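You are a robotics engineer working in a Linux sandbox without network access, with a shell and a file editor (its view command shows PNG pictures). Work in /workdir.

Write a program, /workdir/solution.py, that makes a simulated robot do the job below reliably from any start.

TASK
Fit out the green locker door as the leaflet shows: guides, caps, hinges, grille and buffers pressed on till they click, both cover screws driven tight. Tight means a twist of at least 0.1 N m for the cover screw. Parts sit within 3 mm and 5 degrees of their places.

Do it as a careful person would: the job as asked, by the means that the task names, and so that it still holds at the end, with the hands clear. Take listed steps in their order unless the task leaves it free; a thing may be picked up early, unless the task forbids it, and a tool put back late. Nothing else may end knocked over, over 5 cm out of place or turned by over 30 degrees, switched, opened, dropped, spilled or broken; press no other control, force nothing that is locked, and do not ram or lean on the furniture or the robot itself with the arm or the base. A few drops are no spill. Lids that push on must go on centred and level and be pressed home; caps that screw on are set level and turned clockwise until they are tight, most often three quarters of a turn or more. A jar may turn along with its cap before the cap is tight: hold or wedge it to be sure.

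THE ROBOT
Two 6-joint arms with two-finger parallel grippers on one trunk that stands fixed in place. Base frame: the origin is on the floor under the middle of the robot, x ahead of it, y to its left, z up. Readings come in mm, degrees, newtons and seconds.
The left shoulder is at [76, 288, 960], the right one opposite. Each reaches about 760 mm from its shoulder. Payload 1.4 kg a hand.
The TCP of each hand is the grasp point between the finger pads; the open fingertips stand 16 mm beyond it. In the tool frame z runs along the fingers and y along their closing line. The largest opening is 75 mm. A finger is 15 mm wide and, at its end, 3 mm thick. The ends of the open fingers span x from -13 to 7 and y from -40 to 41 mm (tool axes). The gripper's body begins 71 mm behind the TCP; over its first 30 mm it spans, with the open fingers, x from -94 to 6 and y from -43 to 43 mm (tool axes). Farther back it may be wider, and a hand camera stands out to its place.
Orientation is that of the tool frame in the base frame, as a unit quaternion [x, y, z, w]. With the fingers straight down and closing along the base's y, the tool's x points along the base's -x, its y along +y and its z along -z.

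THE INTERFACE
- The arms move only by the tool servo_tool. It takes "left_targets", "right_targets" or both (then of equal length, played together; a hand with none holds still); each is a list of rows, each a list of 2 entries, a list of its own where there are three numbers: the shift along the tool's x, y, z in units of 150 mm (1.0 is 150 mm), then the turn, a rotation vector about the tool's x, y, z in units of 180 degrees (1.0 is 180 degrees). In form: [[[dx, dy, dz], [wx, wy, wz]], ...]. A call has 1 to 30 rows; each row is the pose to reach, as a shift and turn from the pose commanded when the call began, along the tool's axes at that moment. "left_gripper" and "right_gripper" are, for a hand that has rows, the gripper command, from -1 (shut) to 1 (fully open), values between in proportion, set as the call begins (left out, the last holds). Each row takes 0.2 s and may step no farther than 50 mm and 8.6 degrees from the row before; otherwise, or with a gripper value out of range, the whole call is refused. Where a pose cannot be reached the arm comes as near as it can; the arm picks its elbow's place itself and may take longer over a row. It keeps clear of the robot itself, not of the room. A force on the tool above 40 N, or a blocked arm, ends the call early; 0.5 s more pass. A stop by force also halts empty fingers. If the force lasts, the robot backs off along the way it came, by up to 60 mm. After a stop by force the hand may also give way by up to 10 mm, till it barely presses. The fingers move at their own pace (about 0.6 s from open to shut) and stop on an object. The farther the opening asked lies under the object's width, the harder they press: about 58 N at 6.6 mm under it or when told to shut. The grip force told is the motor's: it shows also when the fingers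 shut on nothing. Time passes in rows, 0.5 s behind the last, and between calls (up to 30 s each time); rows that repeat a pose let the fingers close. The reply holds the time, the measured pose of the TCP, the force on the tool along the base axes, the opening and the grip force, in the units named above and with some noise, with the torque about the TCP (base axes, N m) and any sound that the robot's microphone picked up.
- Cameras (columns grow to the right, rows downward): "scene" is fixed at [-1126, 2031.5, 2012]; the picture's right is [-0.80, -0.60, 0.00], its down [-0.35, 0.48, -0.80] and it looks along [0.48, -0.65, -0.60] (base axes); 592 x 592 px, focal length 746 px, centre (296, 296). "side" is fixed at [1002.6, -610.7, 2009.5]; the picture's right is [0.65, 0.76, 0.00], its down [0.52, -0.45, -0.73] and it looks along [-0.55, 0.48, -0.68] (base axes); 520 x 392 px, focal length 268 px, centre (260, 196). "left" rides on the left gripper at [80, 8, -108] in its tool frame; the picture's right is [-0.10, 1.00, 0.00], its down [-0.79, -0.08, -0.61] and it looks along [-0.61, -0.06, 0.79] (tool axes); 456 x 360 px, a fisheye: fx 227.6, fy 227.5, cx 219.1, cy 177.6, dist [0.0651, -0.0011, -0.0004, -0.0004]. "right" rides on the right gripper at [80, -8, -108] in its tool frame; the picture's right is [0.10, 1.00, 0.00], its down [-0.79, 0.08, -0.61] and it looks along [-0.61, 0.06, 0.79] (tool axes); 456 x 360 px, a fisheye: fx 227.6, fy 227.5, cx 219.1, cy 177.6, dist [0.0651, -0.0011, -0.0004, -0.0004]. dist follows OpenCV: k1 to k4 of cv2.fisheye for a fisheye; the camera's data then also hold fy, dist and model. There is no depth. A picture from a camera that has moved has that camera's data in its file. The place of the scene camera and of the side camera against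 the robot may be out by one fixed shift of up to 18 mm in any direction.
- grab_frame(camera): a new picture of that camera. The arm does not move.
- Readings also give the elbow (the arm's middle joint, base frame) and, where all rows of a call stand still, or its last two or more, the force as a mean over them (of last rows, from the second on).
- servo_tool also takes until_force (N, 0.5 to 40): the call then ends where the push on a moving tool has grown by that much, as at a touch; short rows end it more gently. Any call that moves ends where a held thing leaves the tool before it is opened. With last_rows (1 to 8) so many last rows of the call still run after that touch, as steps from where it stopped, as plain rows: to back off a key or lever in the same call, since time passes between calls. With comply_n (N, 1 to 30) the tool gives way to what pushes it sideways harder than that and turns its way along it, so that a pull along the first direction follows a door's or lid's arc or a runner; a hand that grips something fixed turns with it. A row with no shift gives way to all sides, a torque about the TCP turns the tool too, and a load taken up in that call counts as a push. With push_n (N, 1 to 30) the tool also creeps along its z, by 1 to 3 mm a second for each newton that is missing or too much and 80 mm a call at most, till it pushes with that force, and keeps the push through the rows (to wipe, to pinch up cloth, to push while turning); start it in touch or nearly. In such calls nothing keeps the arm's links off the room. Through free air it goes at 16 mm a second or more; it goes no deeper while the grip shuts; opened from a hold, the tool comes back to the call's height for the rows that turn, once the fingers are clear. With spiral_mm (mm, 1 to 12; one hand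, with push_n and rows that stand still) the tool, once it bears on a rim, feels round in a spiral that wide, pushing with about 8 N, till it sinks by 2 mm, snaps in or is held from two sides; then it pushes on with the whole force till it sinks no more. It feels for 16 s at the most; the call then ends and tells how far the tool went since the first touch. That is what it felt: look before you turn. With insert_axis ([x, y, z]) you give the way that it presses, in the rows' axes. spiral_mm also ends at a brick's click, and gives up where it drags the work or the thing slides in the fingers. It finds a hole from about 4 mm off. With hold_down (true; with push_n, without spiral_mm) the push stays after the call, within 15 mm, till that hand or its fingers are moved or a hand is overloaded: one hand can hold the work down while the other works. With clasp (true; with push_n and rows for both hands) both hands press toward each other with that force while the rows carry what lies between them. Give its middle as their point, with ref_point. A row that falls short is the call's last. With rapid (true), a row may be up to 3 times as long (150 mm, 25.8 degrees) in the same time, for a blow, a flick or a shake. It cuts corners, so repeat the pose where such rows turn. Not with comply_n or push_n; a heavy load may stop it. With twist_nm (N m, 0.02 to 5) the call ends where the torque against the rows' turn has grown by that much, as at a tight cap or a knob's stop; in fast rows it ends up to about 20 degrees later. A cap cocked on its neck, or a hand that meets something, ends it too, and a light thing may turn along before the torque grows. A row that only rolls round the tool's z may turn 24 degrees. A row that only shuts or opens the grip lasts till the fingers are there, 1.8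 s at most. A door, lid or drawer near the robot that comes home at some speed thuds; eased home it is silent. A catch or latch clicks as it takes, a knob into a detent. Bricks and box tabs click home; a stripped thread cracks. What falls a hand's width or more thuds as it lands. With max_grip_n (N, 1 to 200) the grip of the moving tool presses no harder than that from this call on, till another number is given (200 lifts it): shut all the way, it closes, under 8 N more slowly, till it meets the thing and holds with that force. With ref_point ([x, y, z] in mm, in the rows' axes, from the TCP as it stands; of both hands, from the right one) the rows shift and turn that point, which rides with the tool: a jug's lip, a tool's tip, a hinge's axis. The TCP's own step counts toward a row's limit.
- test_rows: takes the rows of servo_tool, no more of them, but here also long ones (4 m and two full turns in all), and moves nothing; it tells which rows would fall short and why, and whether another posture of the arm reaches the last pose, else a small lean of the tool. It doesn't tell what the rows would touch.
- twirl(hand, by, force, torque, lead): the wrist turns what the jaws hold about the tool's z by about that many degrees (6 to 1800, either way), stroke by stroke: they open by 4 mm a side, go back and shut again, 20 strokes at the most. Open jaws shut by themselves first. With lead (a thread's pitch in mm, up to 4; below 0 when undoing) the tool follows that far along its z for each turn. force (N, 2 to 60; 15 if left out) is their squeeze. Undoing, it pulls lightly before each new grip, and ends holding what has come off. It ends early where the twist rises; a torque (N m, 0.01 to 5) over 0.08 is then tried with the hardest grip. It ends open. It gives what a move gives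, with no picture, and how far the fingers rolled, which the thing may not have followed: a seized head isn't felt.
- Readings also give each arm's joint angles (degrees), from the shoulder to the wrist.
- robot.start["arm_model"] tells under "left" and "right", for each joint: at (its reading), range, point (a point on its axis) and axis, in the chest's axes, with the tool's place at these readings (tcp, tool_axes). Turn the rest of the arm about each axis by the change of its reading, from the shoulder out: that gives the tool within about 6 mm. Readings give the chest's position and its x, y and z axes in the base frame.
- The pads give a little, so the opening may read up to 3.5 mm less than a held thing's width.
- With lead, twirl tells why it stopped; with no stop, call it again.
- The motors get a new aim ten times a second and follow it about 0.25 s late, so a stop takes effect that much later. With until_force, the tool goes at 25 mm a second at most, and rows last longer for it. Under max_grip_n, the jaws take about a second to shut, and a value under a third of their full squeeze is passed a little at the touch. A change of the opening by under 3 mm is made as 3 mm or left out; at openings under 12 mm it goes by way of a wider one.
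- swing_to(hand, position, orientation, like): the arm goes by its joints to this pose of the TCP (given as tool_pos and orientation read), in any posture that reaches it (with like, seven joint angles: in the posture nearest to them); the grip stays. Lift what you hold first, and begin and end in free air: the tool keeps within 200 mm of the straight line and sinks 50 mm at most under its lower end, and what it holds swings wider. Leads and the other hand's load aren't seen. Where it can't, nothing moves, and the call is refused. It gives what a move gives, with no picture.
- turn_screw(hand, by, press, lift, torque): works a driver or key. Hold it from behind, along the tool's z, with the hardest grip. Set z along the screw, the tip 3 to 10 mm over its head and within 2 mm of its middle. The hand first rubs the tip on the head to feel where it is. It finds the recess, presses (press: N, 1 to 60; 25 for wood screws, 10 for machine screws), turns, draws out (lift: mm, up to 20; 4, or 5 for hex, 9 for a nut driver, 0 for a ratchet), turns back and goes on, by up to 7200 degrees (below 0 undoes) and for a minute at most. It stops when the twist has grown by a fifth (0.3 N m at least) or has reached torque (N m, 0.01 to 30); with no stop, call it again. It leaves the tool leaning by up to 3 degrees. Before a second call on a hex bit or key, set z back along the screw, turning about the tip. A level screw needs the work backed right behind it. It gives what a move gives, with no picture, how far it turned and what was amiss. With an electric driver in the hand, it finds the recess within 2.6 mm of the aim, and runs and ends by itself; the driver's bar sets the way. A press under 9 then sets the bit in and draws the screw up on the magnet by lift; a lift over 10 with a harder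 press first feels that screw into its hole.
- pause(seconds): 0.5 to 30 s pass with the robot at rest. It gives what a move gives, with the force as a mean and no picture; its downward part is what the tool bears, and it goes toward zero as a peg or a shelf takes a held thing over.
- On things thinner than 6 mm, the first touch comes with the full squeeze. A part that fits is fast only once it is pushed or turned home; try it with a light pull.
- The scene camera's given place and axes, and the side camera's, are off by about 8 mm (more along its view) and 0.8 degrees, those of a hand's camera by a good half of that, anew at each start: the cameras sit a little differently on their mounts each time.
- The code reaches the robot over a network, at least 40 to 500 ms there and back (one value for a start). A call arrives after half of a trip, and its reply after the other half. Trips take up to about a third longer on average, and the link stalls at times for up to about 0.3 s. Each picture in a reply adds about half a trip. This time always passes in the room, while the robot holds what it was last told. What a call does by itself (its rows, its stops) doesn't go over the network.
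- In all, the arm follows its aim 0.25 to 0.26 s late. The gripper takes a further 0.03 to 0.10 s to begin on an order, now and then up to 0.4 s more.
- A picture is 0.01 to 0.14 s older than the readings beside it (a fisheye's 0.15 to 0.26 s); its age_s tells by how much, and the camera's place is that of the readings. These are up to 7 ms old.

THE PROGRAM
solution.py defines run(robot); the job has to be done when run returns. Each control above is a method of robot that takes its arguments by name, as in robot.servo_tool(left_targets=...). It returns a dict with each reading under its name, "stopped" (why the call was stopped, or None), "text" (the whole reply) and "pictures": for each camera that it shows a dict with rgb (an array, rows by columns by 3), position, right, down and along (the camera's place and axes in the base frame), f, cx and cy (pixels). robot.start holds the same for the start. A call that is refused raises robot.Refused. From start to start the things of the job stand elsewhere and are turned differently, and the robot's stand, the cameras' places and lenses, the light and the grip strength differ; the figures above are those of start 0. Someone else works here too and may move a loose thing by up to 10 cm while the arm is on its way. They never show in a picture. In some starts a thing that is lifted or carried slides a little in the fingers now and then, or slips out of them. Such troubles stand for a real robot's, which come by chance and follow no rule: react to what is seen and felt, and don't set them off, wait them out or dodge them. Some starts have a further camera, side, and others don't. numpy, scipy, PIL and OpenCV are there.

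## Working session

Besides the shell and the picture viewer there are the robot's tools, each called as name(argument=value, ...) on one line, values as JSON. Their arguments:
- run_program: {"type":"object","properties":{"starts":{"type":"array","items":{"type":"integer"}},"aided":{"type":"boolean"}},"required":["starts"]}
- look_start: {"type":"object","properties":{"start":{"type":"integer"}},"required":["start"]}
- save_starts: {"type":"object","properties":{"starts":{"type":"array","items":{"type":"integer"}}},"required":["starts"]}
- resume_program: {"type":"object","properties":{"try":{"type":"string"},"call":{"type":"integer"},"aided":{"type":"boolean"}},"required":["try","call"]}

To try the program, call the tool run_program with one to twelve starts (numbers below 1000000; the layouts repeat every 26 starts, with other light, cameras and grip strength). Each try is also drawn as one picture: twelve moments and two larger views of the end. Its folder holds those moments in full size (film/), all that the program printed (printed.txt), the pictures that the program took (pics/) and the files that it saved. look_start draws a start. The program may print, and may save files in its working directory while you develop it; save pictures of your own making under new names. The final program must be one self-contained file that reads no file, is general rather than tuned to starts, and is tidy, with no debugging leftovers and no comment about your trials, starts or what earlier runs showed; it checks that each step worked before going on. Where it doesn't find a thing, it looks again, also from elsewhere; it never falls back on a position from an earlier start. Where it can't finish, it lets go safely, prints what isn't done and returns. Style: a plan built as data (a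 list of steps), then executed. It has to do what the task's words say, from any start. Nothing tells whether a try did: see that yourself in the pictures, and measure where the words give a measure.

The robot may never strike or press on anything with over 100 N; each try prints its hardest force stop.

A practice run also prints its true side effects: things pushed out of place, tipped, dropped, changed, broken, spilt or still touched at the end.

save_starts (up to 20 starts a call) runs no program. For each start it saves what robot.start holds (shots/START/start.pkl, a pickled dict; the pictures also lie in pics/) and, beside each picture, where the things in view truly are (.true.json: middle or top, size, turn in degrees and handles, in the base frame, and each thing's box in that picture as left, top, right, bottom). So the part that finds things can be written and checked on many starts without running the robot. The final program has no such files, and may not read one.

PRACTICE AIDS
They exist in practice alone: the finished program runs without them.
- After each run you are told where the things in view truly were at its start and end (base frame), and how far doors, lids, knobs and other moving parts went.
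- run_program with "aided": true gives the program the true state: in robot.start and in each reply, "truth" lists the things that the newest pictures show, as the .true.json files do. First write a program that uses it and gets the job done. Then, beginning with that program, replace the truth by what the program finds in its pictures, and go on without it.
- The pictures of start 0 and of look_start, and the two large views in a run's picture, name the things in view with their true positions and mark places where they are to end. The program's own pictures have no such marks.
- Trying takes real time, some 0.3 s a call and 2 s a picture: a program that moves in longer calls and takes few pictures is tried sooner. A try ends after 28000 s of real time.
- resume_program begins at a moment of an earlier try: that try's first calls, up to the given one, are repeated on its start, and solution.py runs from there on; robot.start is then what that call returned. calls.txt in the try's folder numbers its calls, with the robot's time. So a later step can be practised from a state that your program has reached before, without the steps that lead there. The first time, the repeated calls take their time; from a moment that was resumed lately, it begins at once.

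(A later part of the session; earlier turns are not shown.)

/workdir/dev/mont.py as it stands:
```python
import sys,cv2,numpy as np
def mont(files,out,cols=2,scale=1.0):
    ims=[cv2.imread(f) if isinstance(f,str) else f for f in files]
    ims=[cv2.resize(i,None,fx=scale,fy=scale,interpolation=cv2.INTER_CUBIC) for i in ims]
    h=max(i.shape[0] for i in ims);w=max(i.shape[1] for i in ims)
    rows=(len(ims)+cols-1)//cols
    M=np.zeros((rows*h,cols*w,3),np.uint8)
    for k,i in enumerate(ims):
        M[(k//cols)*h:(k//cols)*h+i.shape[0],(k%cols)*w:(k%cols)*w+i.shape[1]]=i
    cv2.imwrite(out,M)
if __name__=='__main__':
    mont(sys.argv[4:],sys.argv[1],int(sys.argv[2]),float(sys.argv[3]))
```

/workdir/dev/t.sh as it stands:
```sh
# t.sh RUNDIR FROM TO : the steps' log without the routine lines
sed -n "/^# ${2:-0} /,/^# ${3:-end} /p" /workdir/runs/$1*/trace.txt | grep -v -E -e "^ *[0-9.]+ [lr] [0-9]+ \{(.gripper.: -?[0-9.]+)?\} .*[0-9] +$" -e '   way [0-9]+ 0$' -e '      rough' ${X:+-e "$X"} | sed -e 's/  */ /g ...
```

```bash
cd /workdir; for s in 127 151 88; do echo $s; awk '/^# 15/,/^# 16/' runs/042_start$s/trace.txt | grep "r 17 \|l 17 \|fingertips\|inspect\|press" | cut -c1-190; done; cat src/20_models.py | sed -n 1,116p
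```

```text
127
  inspect False False 199/0.94/1.63 [-0.4  0.8  0.8 -0.2 -1.  -0.1] 257/0.83/2.16 [-1.2 -2.7  3.2 -0.3 -0.8 -0.1]
  inspect True False 479/0.97/1.97 [-0.6 -0.   1.4  0.  -0.5  0. ] 476/0.97/1.96 [-0.6 -0.   1.3  0.  -0.6  0. ]
  fingertips 0.9 12 1 0 [-10  30  27] strut 33 spare 14
  fingertips 1.1 8 1 26 [10 39  0] strut 29 spare 5
  press [-0.6 -0.2 -1.1  0.2  0.8  0.3]
2607.6 r 17 {} [73.8 -4.3 36.4] F [-7.7 -2.3  2.5] Mz 0.01 gap 0.0 38.8  heard: snap
  inspect True True 245/0.97/2.08 [ 0.1 -0.   0.1 -0.1 -0.9 -0.1] 269/0.91/2.31 [-2.1 -0.3  1.6  0.1 -0.7  0. ]
151
  inspect True False 307/1.17/1.94 [ 0.9 -1.   0.5  0.7 -0.8  0.1] 354/1.11/2.32 [-0.   0.7  3.9  1.  -0.3  0.1]
  fingertips 0.4 14 1 0 [ 0 24  0] strut 14 spare 22
  fingertips 0.1 14 1 26 [ 0 24  0] strut 14 spare 22
  press [-1.7 -0.3 -0.7  0.1  0.9  0.2]
2246.3 r 17 {} [76.2  1.5 37.1] F [ 0.6  0.8 -0.2] Mz -0.06 gap 25.9 0.1  heard: snap
  inspect True True 301/1.04/2.14 [ 0.1  0.   0.1 -0.  -0.9 -0.1] 319/0.98/2.33 [-1.7 -0.2  1.8 -0.  -0.9 -0.1]
88
  inspect True False 208/0.78/1.75 [-0.1  0.6  0.5 -0.3  0.1 -0.1] 234/0.73/2.04 [-0.4 -2.1  3.1 -0.4 -0.2 -0.2]
  fingertips 0.4 16 1 0 [ 0 24  0] strut 14 spare 22
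  fingertips 0.1 16 1 26 [ 0 24  0] strut 14 spare 22
  press [-0.6 -0.2 -0.5 -0.1  0.5  0.2]
1898.8 r 17 {} [76.1  0.6 37. ] F [4.4 0.7 4.5] Mz -0.04 gap 26.0 0.0  heard: snap
  inspect True True 225/0.92/1.94 [-0.   0.1  0.1 -0.1 -0.5 -0.2] 236/0.85/1.96 [-1.9 -0.1  1.9 -0.1 -0.5 -0.2]


# ---------------------------------------------------------------- the kit and the hand
# All measures are in mm. The kit's frame lies on the board under the middle of the door, with x toward
# the hinges and z up. A part's frame lies at its foot and is parallel to the kit's when it is fitted.

BOTH = (1, -1)
TABLE = -12.0
FLOOR = 2.8
LOCK = -55.0


def dot(centre, radius, height):
    return rod(centre, radius, (height - 0.3, height + 1), "black", sides=12)


def stud(centre, radius, height, paint="pin", foot=1.0):
    return peg(centre, [(radius, foot), (radius, height - 1.6), (radius - 1, height)], paint, sides=12)


def collar(x, y, length, width):
    inside = box((x - length + 1.9, x + length - 1.9), (y - width + 1.9, y + width - 1.9), (FLOOR, 12))
    return box((x - length, x + length), (y - width, y + width), (1, 7.6), "green", [inside])


def door_side(s):
    notch = box((LOCK - 15 * s - 7, LOCK - 15 * s + 7), (160 * s, 180 * s), (14, 30))
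    return [box((109.8 * s, 108.3 * s), span(169.6), (0, 19.5), "green"),
            box(span(109.8), (169.6 * s, 168.1 * s), (0, 19.5), "green", [notch]),
            rod((LOCK, 68 * s), 6, (1, 31.6), "pin"),
            peg((LOCK, 68 * s), [(6, 31.6), (4.8, 34)], "steel", [dot((LOCK, 68 * s), 3, 34)]),
            collar(LOCK - 15 * s, 135 * s, 15.4, 10.4),
            stud((LOCK + 15 * s, 40 * s), 2.5, 15), stud((-92, 103 * s), 3, 13), stud((22, 141.8 * s), 3.1, 17.4),
            stud((75.7, 92 * s), 2.8, 11.4), stud((75.7, 124 * s), 2.8, 11.4)]


def board_side(s):
    return [box((-120, -111), (146 * s, 171 * s), (0, 7.5), "brown"),
            box((-120, -87), (171 * s, 180 * s), (0, 7.5), "brown"),
            box((86, 114), (171 * s, 180 * s), (0, 7.5), "brown"),
            box((5 + 55 * s - 4.3, 5 + 55 * s + 4.3), (334, 406), (0, 12), "brown"),
            rod((-148.3, -246.5 + 25 * s), 7.7, (0, 11), "brown", [rod((-148.3, -246.5 + 25 * s), 3.2, (1, 30), sides=12)])]


DOOR = Model(box(span(109.8), span(169.6), (0, FLOOR), "green"), collar(76, 0, 20.4, 42.4),
             box((63.6, 88.4), span(33.8), (1, FLOOR + 0.3), "black"), *door_side(1), *door_side(-1))
BOARD = Model(box((-199.7, 140), span(428.5), (TABLE, 0), "wood"), *board_side(1), *board_side(-1),
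              box((-82, -48), (208, 242), (0, 6.5), "brown", [rod((-65, 225), 8.5, (0.2, 30))]),
              box((-196, -182), (326, 422), (0, 0.3), "paper"))
TABLE_TOP = Model(box((-235, 330), span(640), (TABLE - 30, TABLE), "table"))

SHAPES = {
    "lock case": Model(box(span(25), span(50), (0, 10), "steel", bevel=3.5, holes=[
        dot((15, 40), 3, 10), dot((-15, -40), 3, 10), rod((0, 0), 8, (-1, 11), "shade"),
        rod((0, 22), 8.2, (-1, 11), "shade"), box(span(4.6), (22, 40.8), (-1, 11), "shade"),
        box(span(20), (-34, -18), (4.2, 11))])),
    "barrel": Model(rod((0, 0), 7.6, (0, 25.4), "brass"), box(span(4), (0, 18.5), (0, 25.4), "brass"),
                    rod((0, 0), 5.5, (20, 25.7), "steel"), box(span(0.5), span(4), (20, 25.9), "black")),
    "follower": Model(rod((0, 0), 7.5, (0, 10.5), "brass"), box(span(21), span(7), (10.5, 13.5), "brass", bevel=5),
                      box(span(4), span(4), (13.5, 27.5), "slate"),
                      *[stud((15 * s, 0), 2.5, 24.5, "brass", 13.5) for s in BOTH]),
    "dead bolt": Model(box(span(19), span(7), (0, 8.8), "slate"), box((-14.7, -1.4), span(5.8), (8.8, 23.5), "slate")),
    "rod guide": Model(Solid([(a * (13 - c), b * (7.8 - c), z) for a in BOTH for b in BOTH
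                              for c, z in ((1.2, 0), (0, 1.2), (0, 25.6))],
                             "white", [box(span(5.6), span(20), (14.6, 40))])),
    "latch rod": Model(rod((0, 0), 7.2, (0, 4), "steel", [rod((0, 0), 2.9, (-1, 6), "shade", sides=12)]),
                       Solid([(s * x, y, z) for s in BOTH for x, y in ((5, 4), (5, 171), (2, 177.6)) for z in (0, 4)],
                             "steel")),
    "lock cover": Model(box(span(28), span(76.5), (0, 33), "green", [
        box(span(26), span(90), (-1, 27)), *[rod((0, 68 * s), 3.7, (20, 40), "shade", sides=12) for s in BOTH]])),
    "cover screw": Model(peg((0, 0), [(2, 0), (3, 1), (3, 14)], "steel", sides=12),
                         peg((0, 0), [(5.5, 14), (5.5, 17), (4.5, 18)], "steel")),
    "grille": Model(box(span(17.8), span(39.8), (0, 16.2), "cream", bevel=1.5, holes=[
        box((x - 1.35, x + 1.35), span(33.3), (1, 30), "black") for x in (-10.2, -3.4, 3.4, 10.2)])),
    "hinge": Model(box((-10.5, 16), span(26), (0, 2.5), "steel", [dot((0, 16 * s), 3, 2.5) for s in BOTH], bevel=2),
                   box((13.3, 16), span(26), (0, 19.5), "steel"), rod((19.5, 14.5), 6.3, span(26), "steel", axis=1),
                   rod((19.5, 14.5), 3, span(29), "slate", axis=1, sides=12)),
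    "stiffener": Model(box(span(20), span(154), (0, 1.8), "steel",
                           [rod((0, 142 * s), 3.5, (-1, 5), "shade", sides=12) for s in BOTH]),
                       box(span(12.8), span(126.5), (1.8, 15.7), "steel",
                           [box(span(11.4), span(200), (2.1, 14.3), "shade")])),
    "push cap": Model(peg((0, 0), [(7.9, 0), (7.9, 15), (5, 18), (1.5, 19.3)], "rubber", [rod((0, 0), 3.4, (-1, 12), "black", sides=12)])),
    "buffer": Model(peg((0, 0), [(6.3, 0), (7, 0.8), (7, 19.2), (4.7, 22)], "red", [rod((0, 0), 3.4, (-1, 12), "black", sides=12)])),
    "screwdriver": Model(peg((0, 0), [(10, -83), (13.5, -78), (13.5, -14), (9, -8)], "amber", axis=0),
                         peg((0, 0), [(9, -8), (12.5, 0), (12.5, 11), (8, 16)], "amber", axis=0),
                         rod((0, 0), 3, (16, 84), "steel", axis=0, sides=12)),
    "leaflet": Model(Solid([(x, 210 * s, z) for s in BOTH for x, z in ((0, 4), (145, 265), (148, 264), (3, 4))], "print"),
                     box((0, 193), span(210), (0, 4), "print")),
}

TIP = 14.7
FINGER_SECTIONS = [(TIP, -5.5, 0.0, 2.4, 2.4), (-11.2, -29.3, 0.6, 6.9, 4.0), (-29.5, -46.5, 1.8, 14.3, 6.0),
                   (-52.5, -60.0, 3.2, 23.6, 20.0), (-61.8, -60.0, 3.2, 23.6, 23.6)]


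def finger(s, rack):
    """A finger at no opening, from its sections (z, back, inside, outside at the front and at the back)."""
    cuts = [[(x, s * y, z) for x, y in ((6.3, inner), (6.3, outer), (back, inner), (back, rear))]
            for z, back, inner, outer, rear in FINGER_SECTIONS]
    solids = [Solid(a + b, "hand") for a, b in itertools.pairwise(cuts)]
    if rack:
        solids += [box((-60, 6.3), (3.2 * s, 23.5 * s), (-67.9, -61.8), "hand"),
                   box((-14, 6.3), (-34.9 * s, 5 * s), (-67.9, -63.2), "hand")]
    return Model(*solids)


def palm(s):
    return Model(box((-88, -4), (-38 * s, 45 * s), (-80, -68.5), "hand"), box((-80, 5), span(25), (-80, -77), "hand"),
                 rod((-44, 0), 27, (-150, -80), "hand"))


GRIPPERS = {hand: (palm(side), finger(1, side == 1), finger(-1, side == -1)) for hand, side in SIDE.items()}


def gripper_bodies(hand, pose, gap):
    return [(model, pose @ frame((0, s * gap / 2, 0))) for model, s in zip(GRIPPERS[hand], (0, 1, -1))]
```

```bash
cd /workdir; cat src/25_kinds.py; sed -n 2057,2766p runs/042_start149/trace.txt | grep "pic " | awk '{printf "%s:%s ", $2, $4}'; cat dev/m.py
```

```text
# ---------------------------------------------------------------- kinds of parts

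ROUND = [frame(turn=Z * angle) for angle in range(0, 360, 15)]
HALF_TURN = ROUND[::12]


class Pinch(NamedTuple):
    """A point between the pads, their closing line, the width there, a cost, and where on the pads (x, z, cost) it may lie."""
    centre: tuple
    axis: np.ndarray
    width: float
    cost: float
    pads: tuple = ((0, 2, 0), (0, 7, 0.05), (0, 10.5, 0.15), (0, 13, 0.35), (3.5, 13, 0.55), (-3, 13, 0.55))


class Kind:
    """A kind of part: its shape, its main paint, the turns that leave it as it was, where it can be pinched and how far it gives there."""

    def __init__(self, name, paint, symmetry=ROUND[:1], pinches=(), give=0.8):
        self.name, self.model, self.paint, self.symmetry, self.give = name, SHAPES[name], paint, symmetry, give
        self.pinches = [Pinch(*pinch) for pinch in pinches]
        self.cell = float(np.clip(self.model.radius / 20, 1.5, 4))
        self.filling = self.model.filling(0.7 * self.cell)
        self.centre, self.bulk, self.tumbles = self.filling.mean(0), ConvexHull(self.model.corners).area, bool(pinches)
        self.skin = np.concatenate([solid.edge_points(8) for solid in self.model.solids])
        self.faint = paint == "steel" and self.model.radius < 15

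    def apart(self, a, b):
        """The least step between two poses of such a part, about its centre."""
        steps = [offset(a @ turn @ frame(self.centre), b @ frame(self.centre)) for turn in self.symmetry]
        step = min(steps, key=lambda step: np.linalg.norm(step[3:]))
        if self.symmetry is ROUND:
            step[3:] = rotvec(turn_onto(b[:3, 2], a[:3, 2]))
        return step

    def rests(self):
        """The poses in which it lies still with its centre over the origin, each with the tilt that would tip it."""
        if not self.tumbles:
            return [(frame(-self.centre * (1, 1, 0) - self.model.low[2] * Z), 90)]
        found, corners = [], self.model.corners - self.centre
        if self.symmetry is ROUND:
            sides = np.array(list(itertools.product(BOTH, BOTH)))
            corners = np.array([(*side * np.hypot(x, y).round(2), z) for x, y, z in self.model.corners for side in sides]) - self.centre * Z
        for *down, height in np.unique(np.round(ConvexHull(corners).equations, 4), axis=0) * (1, 1, 1, -1):
            pose = frame(height * Z, turn_onto(down, -Z))
            points = carry(pose, corners)
            inset = cv2.pointPolygonTest(cv2.convexHull(points[points[:, 2] < 0.1, :2].astype(np.float32)), (0, 0), True)
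            found.append((pose @ frame(-self.centre), np.degrees(np.arctan2(inset, height))))
        rests = []
        for pose, steadiness in sorted(found, key=lambda rest: -rest[1]):
            if steadiness > -4 and all(angle_between(pose[2, :3], (other @ turn)[2, :3]) > 30
                                      for other, _ in rests for turn in self.symmetry):
                rests.append((pose, steadiness))
        return rests

    def twins(self, pose):
        """The poses in which it would look much the same."""
        poses = [pose]
        for axis in (Z, X, Y):
            other = pose @ nudged(np.eye(4), np.r_[0, 0, 0, 180 * axis], self.model.middle)
            if self.tumbles and all(np.linalg.norm(self.apart(other, each)[3:]) > 10 for each in poses):
                poses.append(other)
        return poses[1:]

    def headings(self, rest, step):
        """The rest turned about the upright in steps of about so many degrees, but for turns that change nothing."""
        same = sum(angle_between(rest[2, :3], (rest @ turn)[2, :3]) < 1 for turn in self.symmetry)
        return [frame(turn=Z * angle) @ rest for angle in np.linspace(0, 360 / same, max(1, round(360 / same / step)), False)]


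KINDS = {kind.name: kind for kind in (
    Kind("lock case", "steel", pinches=[((0, y, 8), X, 50, abs(y) / 60) for y in (0, 18, -18)]),
    Kind("barrel", "brass", pinches=[((0, 0, 19), X, 15.2, 0), ((0, 0, 12), X, 15.2, 0), ((0, 5.4, 19), Y, 26.1, 0.15),
                                     ((0, 0, 12.7), Z, 25.7, 0.2)]),
    Kind("follower", "brass", HALF_TURN, [((0, 0, 23), Y, 8, 0), ((0, 0, 9), Y, 15, 0.1), ((0, 0, 20.5), X, 35, 0.4)]),
    Kind("dead bolt", "slate", pinches=[((-8, 0, 18), Y, 11.6, 0), ((-8, 0, 18), X, 13.3, 0.05), ((0, 0, 6.5), Y, 14, 0.1),
                                        ((0, 0, 5.5), X, 38, 0.2), ((-8, 0, 11.7), Z, 23.5, 0.2)]),
    Kind("rod guide", "white", HALF_TURN, [((0, 0, 13), X, 26, 0), ((0, 0, 19), X, 26, 0), ((0, 0, 11), Y, 15.6, 0.1)]),
    Kind("latch rod", "steel", [np.eye(4), frame(4 * Z, 180 * Y)],
         [((0, y, 4.3), X, 10, abs(y - 75) / 150) for y in (35, 50, 85, 100)]),
    Kind("lock cover", "green", HALF_TURN, [((0, y, 25), X, 56, abs(y) / 80) for y in (0, 22, -22)]),
    Kind("cover screw", "steel", ROUND, [((0, 0, 15.7), X, 10.5, 0), ((0, 0, 7), X, 6, 0.3)]),
    Kind("grille", "cream", HALF_TURN, [((0, y, 13.5), X, 35.6, abs(y) / 60) for y in (0, 18, -18)]),
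    Kind("hinge", "steel", pinches=[((14.5, 0, 19.5), Y, 58, 0), ((14.5, 0, 19.5), X, 12.6, 0.3),
                                    *[((14.5, 0, 19.5), rot(-slant * Y) @ X, 12.6, 0.45) for slant in (24, 36)],
                                    ((-2, 0, 1.7), Y, 52, 1.0, [(5.2, 15.2, 0)])]),
    Kind("stiffener", "steel", HALF_TURN, [((0, y, 13), X, 25.6, abs(y) / 80) for y in (0, 25, -25)]),
    Kind("push cap", "rubber", ROUND, [((0, 0, 10.5), X, 15.8, 0), ((0, 0, 9.6), Z, 19.3, 0.3)]),
    Kind("buffer", "red", ROUND, [((0, 0, 11), X, 14, 0), ((0, 0, 15), X, 14, 0.05), ((0, 0, 11), Z, 22, 0.1)], 3.5),
    Kind("screwdriver", "amber"),
    Kind("leaflet", "print"),
)}
95:1294 96:1303 97:1316 98:1330 99:1354 100:1358 101:1360 102:1362 103:1377 104:1379 105:1382 106:1396 107:1398 108:1401 109:1416 110:1419 111:1422 112:1432 113:1445 114:1458 115:1468 116:1480 117:1485 118:1496 119:1508 120:1520 121:1522 122:1524 123:1527 124:1540 125:1551 126:1564 127:1580 128:1590 129:1607 130:1620 131:1633 132:1645 133:1657 134:1670 135:1682 136:1696 137:1710 138:1720 139:1730 import sys,glob,cv2
from mont import mont
d=glob.glob('/workdir/runs/'+sys.argv[1]+'*')[0];fs=sorted(glob.glob(d+'/o/*.png'))
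ks=[]
for a in sys.argv[2:]:
    if '-' in a: x,y=map(int,a.split('-'));ks+=range(x,y+1)
    elif a.isdigit(): ks.append(int(a))
    else: ks+=[int(f.split('/')[-1][:3]) for f in fs if a in f.split('/')[-1]]
ims=[]
for k in ks:
    for f in fs:
        if int(f.split('/')[-1][:3])==k:
            im=cv2.imread(f);s=260/max(im.shape[:2]);ims.append(cv2.resize(im,None,fx=s,fy=s,interpolation=cv2.INTER_AREA))
mont(ims,'/workdir/v/a.png',min(5,len(ims)),1)
```

```bash
cd /workdir/dev; python m.py 042_start149 96 97 98 101 104 107 110 111 112 113 114 115 116 117 118 119 122 123 124 125
```

```text
(no output)
```

View /workdir/v/a.png

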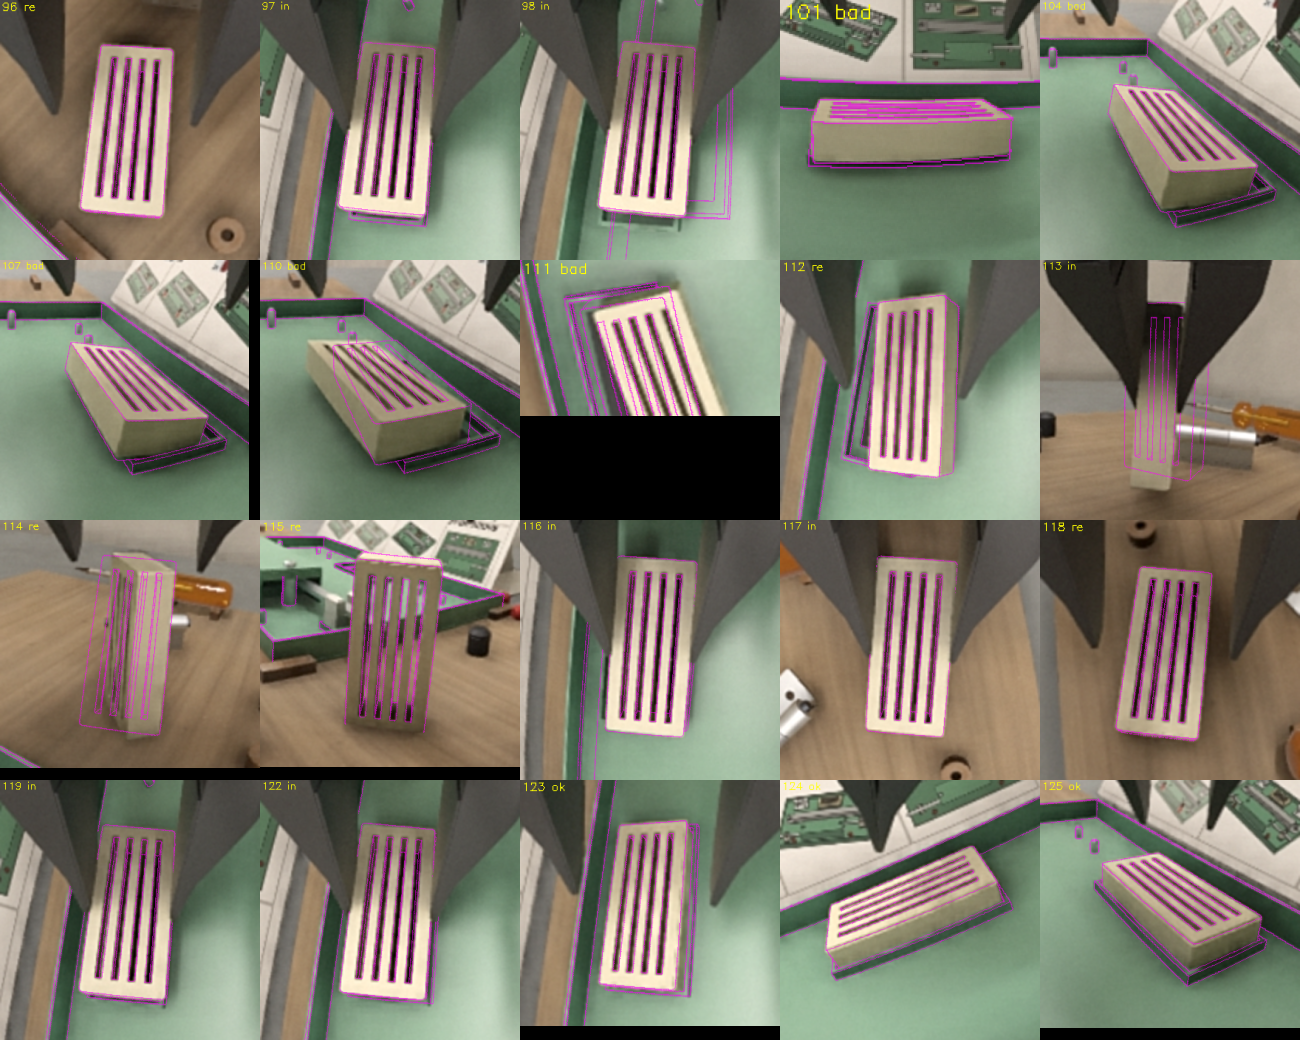

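```bash
cd /workdir; sed -n 2057,2766p runs/042_start149/trace.txt | awk '/deliver 5/{c++} c==1' | sed -n 1,62p | cut -c1-150 | sed 's/  */ /g; s/Mz [-0-9.]* //'; echo ======; sed -n 2057,2766p runs/042_start149/trace.txt | awk '/deliver 5/{c++} c==2' | sed -n 1,75p | cut -c1-150 | sed 's/  */ /g; s/Mz [-0-9.]* //'; ls runs/042_start149/pics | wc -l; ls runs/042_start149/pics | sed -n 400,404p
```

```text
 deliver 5 [76. 0. 8.9]
 way 5 0
3016.4 r 19 {} [68. -2.2 56.9] F [-14.7 -4.5 1.2] gap 34.9 54.1 
3018.1 r 4 {} [64.4 -3.5 45.7] F [1.9 1.1 1.5] gap 34.9 55.1 
 look [-2.1 0.3 -0.6 -0.1 0.1 0.1] ok 0.62
 inhand False 243/0.90/1.56 [ 0.8 -0.1 0.6 2.3 -2.8 1. ] 261/0.87/1.72 [-0. 0.7 2.8 1.7 -3.4 0.7]
 pic 97 call 1316
3020.6 r 1 {} [68.6 -1.6 43.8] F [2.4 0.9 1.6] gap 34.9 54.7 
3021.8 r 1 {} [65.1 -2.7 38.6] F [ 7.8 1.7 -1.7] gap 34.9 55.1 
3023.1 r 1 {} [68.3 -1.7 42.6] F [-11.7 -2.1 2.1] gap 34.9 54.9 
3024.3 r 1 {} [66.1 -2.1 38.3] F [ 4.4 0.2 -0.5] gap 34.9 55.2 
3025.7 r 1 {} [66.7 -1.8 37.1] F [4.4 0.1 7.3] gap 34.9 55.3 
3026.9 r 1 {} [67.5 -1.9 37.6] F [-9.2 -2.8 1.1] gap 34.9 55.0 
 eased [-0.3 -0. 1.3 2.6 -2.2 -0.3] 
3028.1 r 1 {} [67.7 -1.7 36. ] F [-9.7 -3. 2.4] gap 34.9 55.0 
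3029.3 r 1 {} [68.2 -1. 34.6] F [-2. -2. 1.9] gap 34.9 54.9 
3030.5 r 1 {} [68.9 -2. 33.5] F [7.5 1.8 1.1] gap 34.9 54.8 
3031.7 r 1 {} [68.5 -2. 32.5] F [11.6 1.9 1.2] gap 34.9 55.4 
 eased [ 0.7 -0.2 0.2 2.5 -2.8 -0.4] 
3032.9 r 1 {} [67.7 -2.2 33.3] F [-9. -2.9 0.5] gap 34.9 55.1 
 look [ 1.3 0.3 2.6 0.1 -0.5 0. ] ok 0.61
 height [ 2.6 1. 4.3 2.5 -3.7 -0.4]
3035.9 r 6 {} [80.5 1.7 46. ] F [-11.3 -2.8 0.7] gap 34.9 54.7 
 look [ 0.9 0.4 1.5 -0.1 -0.4 0.3] ok 0.59
 inhand False 242/1.09/1.41 [ 0.1 -0.1 0.2 -0.8 -0.5 -0.4] 247/1.07/1.45 [-0.4 0.4 1.3 -1. -0.9 -0.5]
 pic 98 call 1330
3038.5 r 2 {} [51.4 -6.8 32.8] F [13.8 3.6 -2. ] gap 34.9 54.4 
3040.1 r 3 {} [68.4 -2.3 49.9] F [-11.3 -3.3 2.2] gap 34.9 55.1 
3041.3 r 1 {} [60.9 -3.4 37.9] F [11.5 1.9 1.2] gap 34.9 55.3 
3042.8 r 2 {} [68.6 -1.5 42.4] F [ 4. 0.4 -0.1] gap 34.9 54.4 
3043.9 r 1 {} [67.1 -2.4 39.6] F [7.8 1.9 1.1] gap 34.9 55.0 
3045.0 r 1 {} [67.4 -2.2 39.1] F [11.1 1.6 1.3] gap 34.9 54.9 
3046.4 r 1 {} [66.6 -1.6 37.9] F [11.2 2.2 1.4] gap 34.9 55.6 
3047.8 r 1 {} [69.1 -1.1 36.3] F [10.6 2.2 1.6] gap 34.9 54.6 
3048.9 r 1 {} [68.6 -2. 37.5] F [10.3 1.6 3.1] gap 34.9 54.7 
3050.2 r 1 {} [70. -1.9 36.9] F [8.4 0.7 3.2] gap 34.9 54.5 
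3051.5 r 1 {} [75.4 -0. 43.7] F [-8.3 -3.1 5.3] gap 34.9 55.1 
 eased [ 7.3 2.2 7.9 0.7 -1.7 -0.3] 
3052.6 r 1 {} [67.2 -2.8 37.5] F [10.7 1.7 3.6] gap 34.9 54.5 
3053.8 r 1 {} [66. -3.6 36.9] F [9.9 0.8 2. ] gap 34.9 55.1 
3055.0 r 1 {} [68.5 -2.9 38.8] F [-13. -3.2 1.3] gap 34.9 55.1 
3056.4 r 1 {} [66.9 -3.2 37.6] F [6.3 1.2 4.4] gap 34.9 54.5 
3057.6 r 1 {} [67.4 -2.5 36.2] F [-9.9 -3.1 1.6] gap 34.9 55.0 
3058.8 r 1 {} [66.9 -1.5 35.3] F [-7.9 -3. 3.3] gap 34.9 55.0 
3060.0 r 1 {} [66.5 -0.6 34.7] F [ 5.4 -1.2 6. ] gap 34.9 55.0 
3061.2 r 1 {} [68.2 -0.2 33.9] F [-3.3 -2.3 9.3] gap 34.9 54.6 
3062.4 r 1 {} [67.2 -1.6 33. ] F [ 7.5 1.6 10.1] gap 34.9 55.0 
3063.7 r 1 {} [66.8 -1.9 32.8] F [-7.6 -2.3 10.2] gap 34.9 55.1 
3064.9 r 1 {} [67.8 -2.2 33.2] F [-9.9 -2.7 12. ] gap 34.9 55.2 
 eased [-0.2 0.1 1.5 0.9 -0.1 0.3] 
3066.0 r 1 {} [66.4 -2.2 32.9] F [ 4.7 -0.6 13. ] gap 34.9 55.5 
 look [-1.9 0.5 -1. 0.2 0.3 -0.1] ok 0.61
 height [-3.6 1. 0.2 1. 0.1 0.3]
 inhand False 258/0.80/1.78 [ 0.1 -0.1 0.2 0.6 -0.8 0.3] 269/0.79/1.91 [-0.2 0.4 1.1 -0.4 -1. -0.2]
 pic 99 call 1354
3069.1 r 3 {'gripper': 0.38} [66.1 -2.8 28.6] F [9.1 1. 7.8] gap 51.9 0.0 
3071.8 r 9 {} [54.5 -7.4 40.9] F [-0.6 -0.7 -3.5] gap 51.9 0.0 
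3074.0 r 6 {} [61.8 -1.2 60.8] F [-6.8 -1.3 -1.9] gap 51.9 0.1 
 look [-1.4 -0.5 -0.1 -0. 0.1 0.2] ok 0.63
 inspect False False 60/0.57/0.34 [ 0.2 -0.1 0. 0.1 0.8 -1.5] 270/1.02/2.00 [-7.4 0.5 3.4 -0. 8.6 1.3]
 pic 100 call 1358
 way 3 0
======
 deliver 5 [76. 0. 8.9]
 way 7 0
3432.0 r 24 {} [ 27.4 -111.4 140.3] F [-11.2 -1.5 -1.6] gap 34.9 54.6 
3436.3 r 17 {} [65. -2.8 55.1] F [-13.5 -3.4 0.8] gap 34.9 55.1 
3438.3 r 4 {} [64.5 -3.3 43.2] F [ 7.1 2.3 -0.4] gap 34.9 55.0 
 look [-1.4 0.6 -1.1 -0.1 0.1 0.1] ok 0.51
 inhand False 268/0.85/1.89 [ 0.8 0.5 0.4 1.1 -3.3 0.7] 267/0.84/1.83 [ 0.7 0.8 1.1 1.2 -3.8 0.7]
 pic 119 call 1508
3440.6 r 1 {} [69.9 -2.1 46.4] F [-8.1 -1.6 1.2] gap 34.9 55.4 
3442.1 r 2 {} [69.3 -3.7 40.9] F [-14.1 -1.9 -0.1] gap 34.9 55.4 
3443.3 r 1 {} [67.4 -4.4 37.4] F [4. 0.9 2.4] gap 34.9 55.1 
3444.5 r 1 {} [67.1 -4.5 36.7] F [11.8 2.3 3.4] gap 34.9 54.9 
 eased [-0.7 -0.6 -0.1 1.2 -2.7 -0.1] 
3445.6 r 1 {} [67.2 -4.4 36.3] F [-11.7 -2.8 4.3] gap 34.9 54.9 
3446.8 r 1 {} [67.3 -4.4 35.7] F [9.2 0.7 7.8] gap 34.9 55.1 
3448.0 r 1 {} [67.6 -4.5 34.8] F [-12.8 -4.9 9.2] gap 34.9 55.2 
3449.2 r 1 {} [67.7 -4.5 34.7] F [-11.8 -4.3 10.7] gap 34.9 55.2 
3450.4 r 1 {} [67.7 -4.5 34.3] F [-11.1 -4.6 11.5] gap 34.9 54.8 
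3451.7 r 1 {} [72. -1.8 35.5] F [-6.2 -2.8 5. ] gap 34.9 55.1 
 eased [ 4.2 2. 2.8 1.7 -3.7 -0.8] 
3452.9 r 1 {} [71.4 -1.5 31.4] F [8. 1.4 4.8] gap 34.9 55.1 
 look [ 0.5 -2.1 1.5 0.1 -0.3 -0.1] ok 0.59
 height [ 5.7 0.8 0.9 1.8 -4. -0.9]
 inhand False 266/0.84/1.86 [ 0.1 -0.1 0.1 -0.8 -0.1 -0.3] 272/0.83/1.88 [-0.3 0.1 0.7 -0.7 0. -0.3]
 pic 120 call 1520
3456.2 r 6 {} [93.4 6.2 66.5] F [-2.1 -1.8 13.4] gap 34.9 55.5 
 look [-0.6 -0.1 -0.9 -0.1 0.1 0.1] ok 0.65
 inhand False 260/0.95/1.70 [ 0.1 -0.3 0. -0.8 -0.4 -0.3] 262/0.94/1.68 [-0.2 -0.2 0.6 -0.8 -0.4 -0.3]
 pic 121 call 1522
 eased [24.9 10.3 29. 2.4 -7.7 0.4] TOUCH
 eased [24.9 10.3 33. 2.4 -7.7 0.4] TOUCH
3458.9 r 1 {} [69.5 -2.4 32.3] F [12.1 2.1 -1.6] gap 34.9 54.9 
 look [-0.2 -0.2 0.6 0.1 -0.2 -0.1] ok 0.66
 height [ 1.9 1.6 0.5 -0.1 -1.4 0.1]
 inhand False 278/0.78/2.02 [ 0.1 -0.1 0. -0.7 -0.4 -0.3] 281/0.78/2.01 [-0.1 0. 0.4 -0.7 -0.4 -0.3]
 pic 122 call 1524
3461.9 r 3 {'gripper': 0.38} [72.8 -0.7 36.4] F [-7.3 -2.9 1. ] gap 51.9 0.0 
3464.7 r 9 {} [63.2 -0.9 58.4] F [13.2 1.6 -2.4] gap 51.9 0.1 
 look [-1.5 -0.5 -0.7 -0.1 0.2 0.2] ok 0.63
 inspect True False 228/0.93/1.86 [ 0.1 0.7 -0. 0.5 -0.9 -0.3] 180/0.86/1.32 [ 1.6 1.8 1.8 -1.9 -16.9 -0.9]
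 pic 123 call 1527
 fingertips 0.9 12 1 0 [-10 30 27] strut 33 spare 14
 fingertips 0.9 7 1 26 [50 42 0] strut 32 spare 11
 way 3 0
3472.0 r 23 {'gripper': -1.0} [75.6 -4. 65.8] F [0.9 0.8 1.4] gap 0.0 42.6 
 look [ 1.4 -0.4 1.1 0. -0.2 0. ] ok 0.74
3475.2 r 6 {} [67.7 -5.4 42.5] F [-12.8 -3.5 1.4] gap 0.0 42.5 
3476.4 r 1 {} [70.7 -4.2 42.2] F [-6.4 -1.3 2.7] gap 0.0 42.8 
3477.7 r 1 {} [71.6 -5. 39.5] F [0.9 0.3 1.9] gap 0.0 42.5 
3478.9 r 1 {} [73.1 -5.4 39.7] F [2.2 1.1 1.9] gap 0.0 42.1 
3480.1 r 1 {} [73.8 -5.2 37.4] F [1.5 1. 2.2] gap 0.0 42.6 
3481.4 r 1 {} [73.2 -4.7 35.7] F [6.4 0.9 2. ] gap 0.0 42.2 
3482.6 r 1 {} [73. -4.4 35.7] F [-1.1 0.1 -0.5] gap 0.0 42.6 
3484.0 r 1 {} [72.9 -4.5 36.1] F [ 5.3 1.2 -0.3] gap 0.0 42.7 
 eased [ 0.7 0.8 -0.6 0.4 0.3 0.2] 
 press [-0.1 0.2 0.2 -0.1 0.1 0.5]
3488.3 r 17 {} [71.8 -5.6 36.6] F [-6.1 -2.3 -1.1] gap 0.0 42.4 
3491.0 r 9 {} [70.4 -6. 60.6] F [-2.1 -1.2 -2.9] gap 0.0 42.5 
 look [ 0.3 -0.5 -0.6 -0.2 -0. 0. ] ok 0.78
 inspect True False 204/1.07/1.69 [-0.1 -0.5 -0.1 0.2 -0.1 -0.3] 203/1.08/1.69 [ 0.1 -0.5 -0.2 -0. -0.1 -0.6]
 pic 124 call 1540
 fingertips 1.0 13 1 0 [-40 24 27] strut 30 spare 16
 fingertips 0.9 8 1 26 [50 42 0] strut 32 spare 11
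 way 1 0
3496.8 r 15 {'gripper': -0.31} [71.7 -5.3 64.3] F [-11.4 -2.7 0.5] gap 25.9 0.0 
 look [-0.6 -0.3 -0.4 0. 0. 0.3] ok 0.73
3499.9 r 6 {} [69.3 -5.6 44.3] F [2.2 0.4 2.8] gap 25.9 0.1 
3501.2 r 1 {} [71.8 -4.8 42.2] F [-13.2 -4.4 1.9] gap 25.9 0.1 
3502.5 r 1 {} [70.9 -5. 39.8] F [6.6 1.6 0.3] gap 25.9 0.0 
3503.9 r 1 {} [70.2 -5.3 36.8] F [12.4 2.1 1.1] gap 25.9 0.0 
3505.1 r 1 {} [72.9 -5. 39.5] F [-10.8 -3. 1.1] gap 25.9 0.0 
3506.3 r 1 {} [71.4 -5.5 36.6] F [11.7 2.1 1.7] gap 25.9 0.1 
 eased [-0.1 -0.3 -0.1 0. -0.1 0. ] 
 press [ 0.4 0.2 -0. 0. -0.1 0.3]
3510.7 r 17 {} [72.9 -5.7 37.9] F [-13.8 -3.6 1.5] gap 25.9 0.0 
502
621_left.png
632_left.json
632_left.png
643_right.json
643_right.png
```

```bash
cd /workdir; cat src/40_kinematics.py; sed -n 1316,1332p runs/042_start149/calls.txt | cut -c1-260; ls runs/042_start149 | head -20
```

```text
# ---------------------------------------------------------------- arm kinematics

JOINT_POINTS = np.array([[60, 0, 0], [80, 0, 0], [80, 0, 264], [325, 0, 324], [325, 0, 250], [325, 0, 250.0]])
JOINT_AXES = np.array([Z, Y, Y, Y, X, Z])
JOINT_LOW = np.array([-148, -88, -88, -178, -88, -118.0])
JOINT_HIGH = np.array([148, 118, 85, -2, 88, 118.0])
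UPPER_ARM, FOREARM, WRIST = 264.0, np.hypot(245, 60), 74.0
# A straighter elbow than this may flip over, and then the force readings run wild.
LEAST_BEND = 10.0
ELBOW_STRAIGHT = -np.degrees(np.arctan2(245, 60))
# Balls around the hand's bulky places (centre in the tool's frame, radius), which have to stay ahead of the trunk.
HAND_BALLS = np.array([(85, 0, -115, 18), (-44, 0, -166, 28), (-76, 28, -85, 20), (-76, -28, -85, 20)])
TRUNK = 173.0
DOWN = np.diag([-1.0, 1, -1])


def shoulder(hand):
    return np.array([0, 300.0 * SIDE[hand], 960])


def joint_angles(hand, reading):
    """The six joint angles of the model, from the seven that are read."""
    q, s = reading[f"{hand}_joint angles"], SIDE[hand]
    return np.array([-s * q[0], q[1], q[3] - 90, q[4] - 90, s * (q[5] - 90), s * q[6]])


def forward(hand, joints):
    """The tool's pose in the base frame, with a point on each joint's axis and its direction."""
    pose, points, axes = frame(shoulder(hand)), [], []
    for point, axis, angle in zip(JOINT_POINTS, JOINT_AXES, joints):
        points.append(carry(pose, point))
        axes.append(pose[:3, :3] @ axis)
        turn = rot(axis * angle)
        pose = pose @ frame(point - turn @ point, turn)
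    return pose @ frame((281, 0, 83.7), DOWN), np.array(points), np.array(axes)


def solve(hand, poses, zero=(0,) * 6):
    """Joint angles for one or many tool poses, and how far inside the arm's range they lie (below 0: outside)."""
    turn = poses[..., :3, :3] @ DOWN
    wrist = poses[..., :3, 3] + poses[..., :3, :3] @ [-44, 0, -166.3] - shoulder(hand) - 60 * X
    heading = np.arctan2(wrist[..., 1], wrist[..., 0])
    c, s = np.cos(heading)[..., None], np.sin(heading)[..., None]
    ahead, aside = c * turn[..., 0, :] + s * turn[..., 1, :], c * turn[..., 1, :] - s * turn[..., 0, :]
    pitch = np.arctan2(ahead[..., 2], turn[..., 2, 2])
    out = np.hypot(wrist[..., 0], wrist[..., 1]) - 20 + WRIST * np.sin(pitch)
    up = wrist[..., 2] + WRIST * np.cos(pitch)
    cosine = (out ** 2 + up ** 2 - UPPER_ARM ** 2 - FOREARM ** 2) / (2 * UPPER_ARM * FOREARM)
    straightest = np.cos(np.radians(LEAST_BEND + max(zero[2], -3)))
    bend = np.arccos(np.clip(cosine, -1, straightest))
    lift = np.arctan2(out, up) - np.arctan2(FOREARM * np.sin(bend), UPPER_ARM + FOREARM * np.cos(bend))
    elbow = bend + np.radians(ELBOW_STRAIGHT)
    joints = np.degrees(np.stack([heading, lift, elbow, pitch - lift - elbow, np.arcsin(np.clip(-aside[..., 2], -1, 1)),
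                                  np.arctan2(aside[..., 0], aside[..., 1])], -1)) - zero
    stretch = (straightest - cosine) * UPPER_ARM * FOREARM / (UPPER_ARM + FOREARM) / 2
    ahead = (poses[..., 0, :3] @ HAND_BALLS[:, :3].T - HAND_BALLS[:, 3]).min(-1) + poses[..., 0, 3] - TRUNK
    return joints, np.min([np.minimum(joints - JOINT_LOW, JOINT_HIGH - joints).min(-1), stretch, ahead / 3], 0)


def jacobian(tool, points, axes):
    return np.r_[np.radians(np.cross(axes, tool[:3, 3] - points)).T, axes.T]


def gravity_torques(tool, points, axes):
    """Rough torques (N m) of the arm's own weight at its joints."""
    masses = ((points[2], 1.2, 1), ((points[2] + points[3]) / 2, 1.0, 2), (points[3], 0.5, 2), (points[4], 0.5, 3),
              (carry(tool, (-44, 0, -110)), 1.0, 5))
    return sum(9.81e-3 * mass * (np.cross(place - points, -Z) * axes).sum(1) * (np.arange(6) <= link)
               for place, mass, link in masses)


def leaning(yaw, pitch):
    """The tool's orientation when it points down but for a lean by pitch toward the heading yaw."""
    return rot(yaw * Z) @ rot(-pitch * Y) @ DOWN
1316 3018.7 s grab_frame
1317 3020.6 s servo_tool
1318 3021.8 s servo_tool
1319 3023.1 s servo_tool
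1320 3024.3 s servo_tool
1321 3025.7 s servo_tool
1322 3026.9 s servo_tool
1323 3028.1 s servo_tool
1324 3029.3 s servo_tool
1325 3030.5 s servo_tool
1326 3031.7 s servo_tool
1327 3032.9 s servo_tool
1328 3033.3 s grab_frame
1329 3035.9 s servo_tool
1330 3036.5 s grab_frame
1331 3038.5 s servo_tool
1332 3040.1 s servo_tool
calls.txt
film
film.png
o
pics
printed.txt
solution.py
state00.pkl
state01.pkl
state02.pkl
state03.pkl
state04.pkl
state05.pkl
state06.pkl
state07.pkl
state08.pkl
state09.pkl
state10.pkl
state11.pkl
state12.pkl
```

```bash
cd /workdir; awk '/^# 15/,/^# 16/' runs/042_start127/trace.txt | awk '/deliver/{c++} c==1' | sed -n 1,45p | cut -c1-150 | sed 's/  */ /g; s/Mz [-0-9.]* //'; cat dev/g4.py
```

```text
 deliver 5 [76. -0. 8.9]
 way 3 0
2548.5 r 24 {} [66.1 -4.7 51. ] F [12.2 3. -0.6] gap 34.8 51.1 
2549.9 r 4 {} [70.7 -2. 52.2] F [6.5 1.5 0.2] gap 34.8 50.4 
 look [-1. -1.2 0.2 -0. 0. -0.1] ok 0.57
 inhand False 167/0.75/1.51 [-0. 0.8 0.4 0.1 -0.1 0. ] 171/0.76/1.52 [ 0. 1.2 0.4 0.3 -0.4 0. ]
 pic 98 call 1429
2551.4 r 1 {} [67. -3.5 49.2] F [15.4 4.4 -2.1] gap 34.8 51.4 
2552.2 r 1 {} [66.9 -3.6 49.2] F [14.7 4.8 -3.1] gap 34.8 50.5 
2553.0 r 1 {} [68. -3.6 49.7] F [ 8.8 2.7 -1.3] gap 34.8 50.7 
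2553.8 r 1 {} [68.2 -3.4 49.1] F [4.5 2.5 1.2] gap 34.8 50.9 
2554.6 r 1 {} [67.6 -3.7 45.1] F [4.6 1.1 0.6] gap 34.8 50.9 
2555.6 r 1 {} [68. -3.1 44.4] F [-3.1 -1. 2.2] gap 34.8 51.3 
2556.4 r 1 {} [69.6 -2.9 43.3] F [-14.1 -4.4 0.8] gap 34.8 51.1 
2557.4 r 1 {} [66.5 -3.6 36.8] F [-6.5 -1.7 -0.4] gap 34.8 51.2 
2558.2 r 1 {} [68.3 -3.5 39.2] F [2.9 0.7 0.8] gap 34.8 51.2 
2559.0 r 1 {} [66.6 -3. 36.2] F [9.2 2.2 0.6] gap 34.8 51.3 
2559.8 r 1 {} [66.7 -3.3 36.1] F [-9.5 -2.3 0.6] gap 34.8 50.9 
2560.6 r 1 {} [69.8 -2.6 36.9] F [-14.6 -4.1 0.7] gap 34.8 50.8 
2561.4 r 1 {} [69.1 -3.5 35.5] F [12.3 3. 1.6] gap 34.8 51.0 
2562.2 r 1 {} [67.8 -3.8 36. ] F [1.1 0.1 0.3] gap 34.8 51.1 
 eased [ 0.1 -0.1 0.5 1. -0.8 -0.1] 
2563.0 r 1 {} [67.1 -3.1 34.4] F [9.2 2.3 2.9] gap 34.8 50.5 
2563.8 r 1 {} [68.5 -3.2 34.8] F [-13.1 -4. 3.2] gap 34.8 51.0 
2564.6 r 1 {} [69.5 -2.3 33.9] F [-12.2 -4.4 4.1] gap 34.8 51.1 
2565.4 r 1 {} [69.4 -2.6 32.7] F [9.1 2.3 6.4] gap 34.8 51.1 
2566.2 r 1 {} [69.3 -2.5 32.6] F [10. 1.1 6.9] gap 34.8 51.2 
2567.0 r 1 {} [68.9 -2.9 32.5] F [9.2 1. 4.8] gap 34.8 51.0 
 eased [ 1.2 0.8 1.1 1.8 -1.3 0.2] 
2567.8 r 1 {} [68.7 -2.7 32.8] F [9.6 1.9 5. ] gap 34.8 50.5 
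 look [ 1.9 -1. 2.6 0.3 -0.4 -0. ] ok 0.60
 height [ 3.8 0.9 4.4 2.2 -2.3 0.2]
2569.6 r 4 {} [67.2 -6.9 36. ] F [-11.3 -2.6 2.1] gap 34.8 51.0 
 look [-0.4 -0.8 0.1 -0.2 -0.2 -0.1] ok 0.69
 inhand False 181/0.71/1.72 [-0. -0.1 -0. 0. 0.1 0. ] 180/0.71/1.72 [-0. -0.3 0.1 -0. 0.1 0. ]
 pic 99 call 1453
2570.9 r 1 {} [66.5 -7. 35. ] F [-12. -5.3 3.8] gap 34.8 51.1 
2571.7 r 1 {} [66.9 -6.2 35.3] F [-11.6 -4.8 4.5] gap 34.8 51.4 
2572.5 r 1 {} [67.3 -5. 34.8] F [-12. -5.9 5.6] gap 34.8 50.8 
2573.3 r 1 {} [67.8 -4.6 34.7] F [5.7 0.8 8.4] gap 34.8 51.0 
 eased [ 0.1 -1.4 -0.6 -2.4 0.5 -0.4] 
2574.3 r 1 {} [68.6 -3.1 33.2] F [9.4 0.4 6.2] gap 34.8 51.2 
2575.1 r 1 {} [68.1 -2.5 32.2] F [11.1 0. 5.5] gap 34.8 50.8 
2575.9 r 1 {} [67.6 -2.5 31.8] F [-12. -5.9 4.4] gap 34.8 51.1 
 eased [-0.1 0.8 0.5 -1.7 0.5 -0.1] 
import pickle,numpy as np,lib,dbg,time,sys
from lib import *
for run in ['039_start97/state16','032_start79/state16','032_start78/state16']:
    f,k,n=pickle.load(open('/workdir/runs/%s.pkl'%run,'rb'))
    f.ground=GROUND;print(run)
    for k in (16,17):
        g=[p for p in f.parts if p.kind.name==PLAN[k].name and not p.fitted][k-16]
        R=f.routes(PLAN[k],g);E=R.ends;seen=set()
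        for i in np.argsort(E.costs):
            d=dbg.describe(R,E.holds[i],E.tools[i]);key=(d[:5],)
            if key not in seen: seen.add(key);print(' ',k,'%.2f'%E.costs[i],d,'goal',E.places[i],'margin %.1f strut %.0f'%(f.arms[d[0]=='r'].reach(E.tools[i].astype(float))[1],strut(E.tools[i])))
            if len(seen)>3:break
        c,h,t=R.best_pick(g.pose);print('  pick %.1f'%c,dbg.describe(R,h,t))
```

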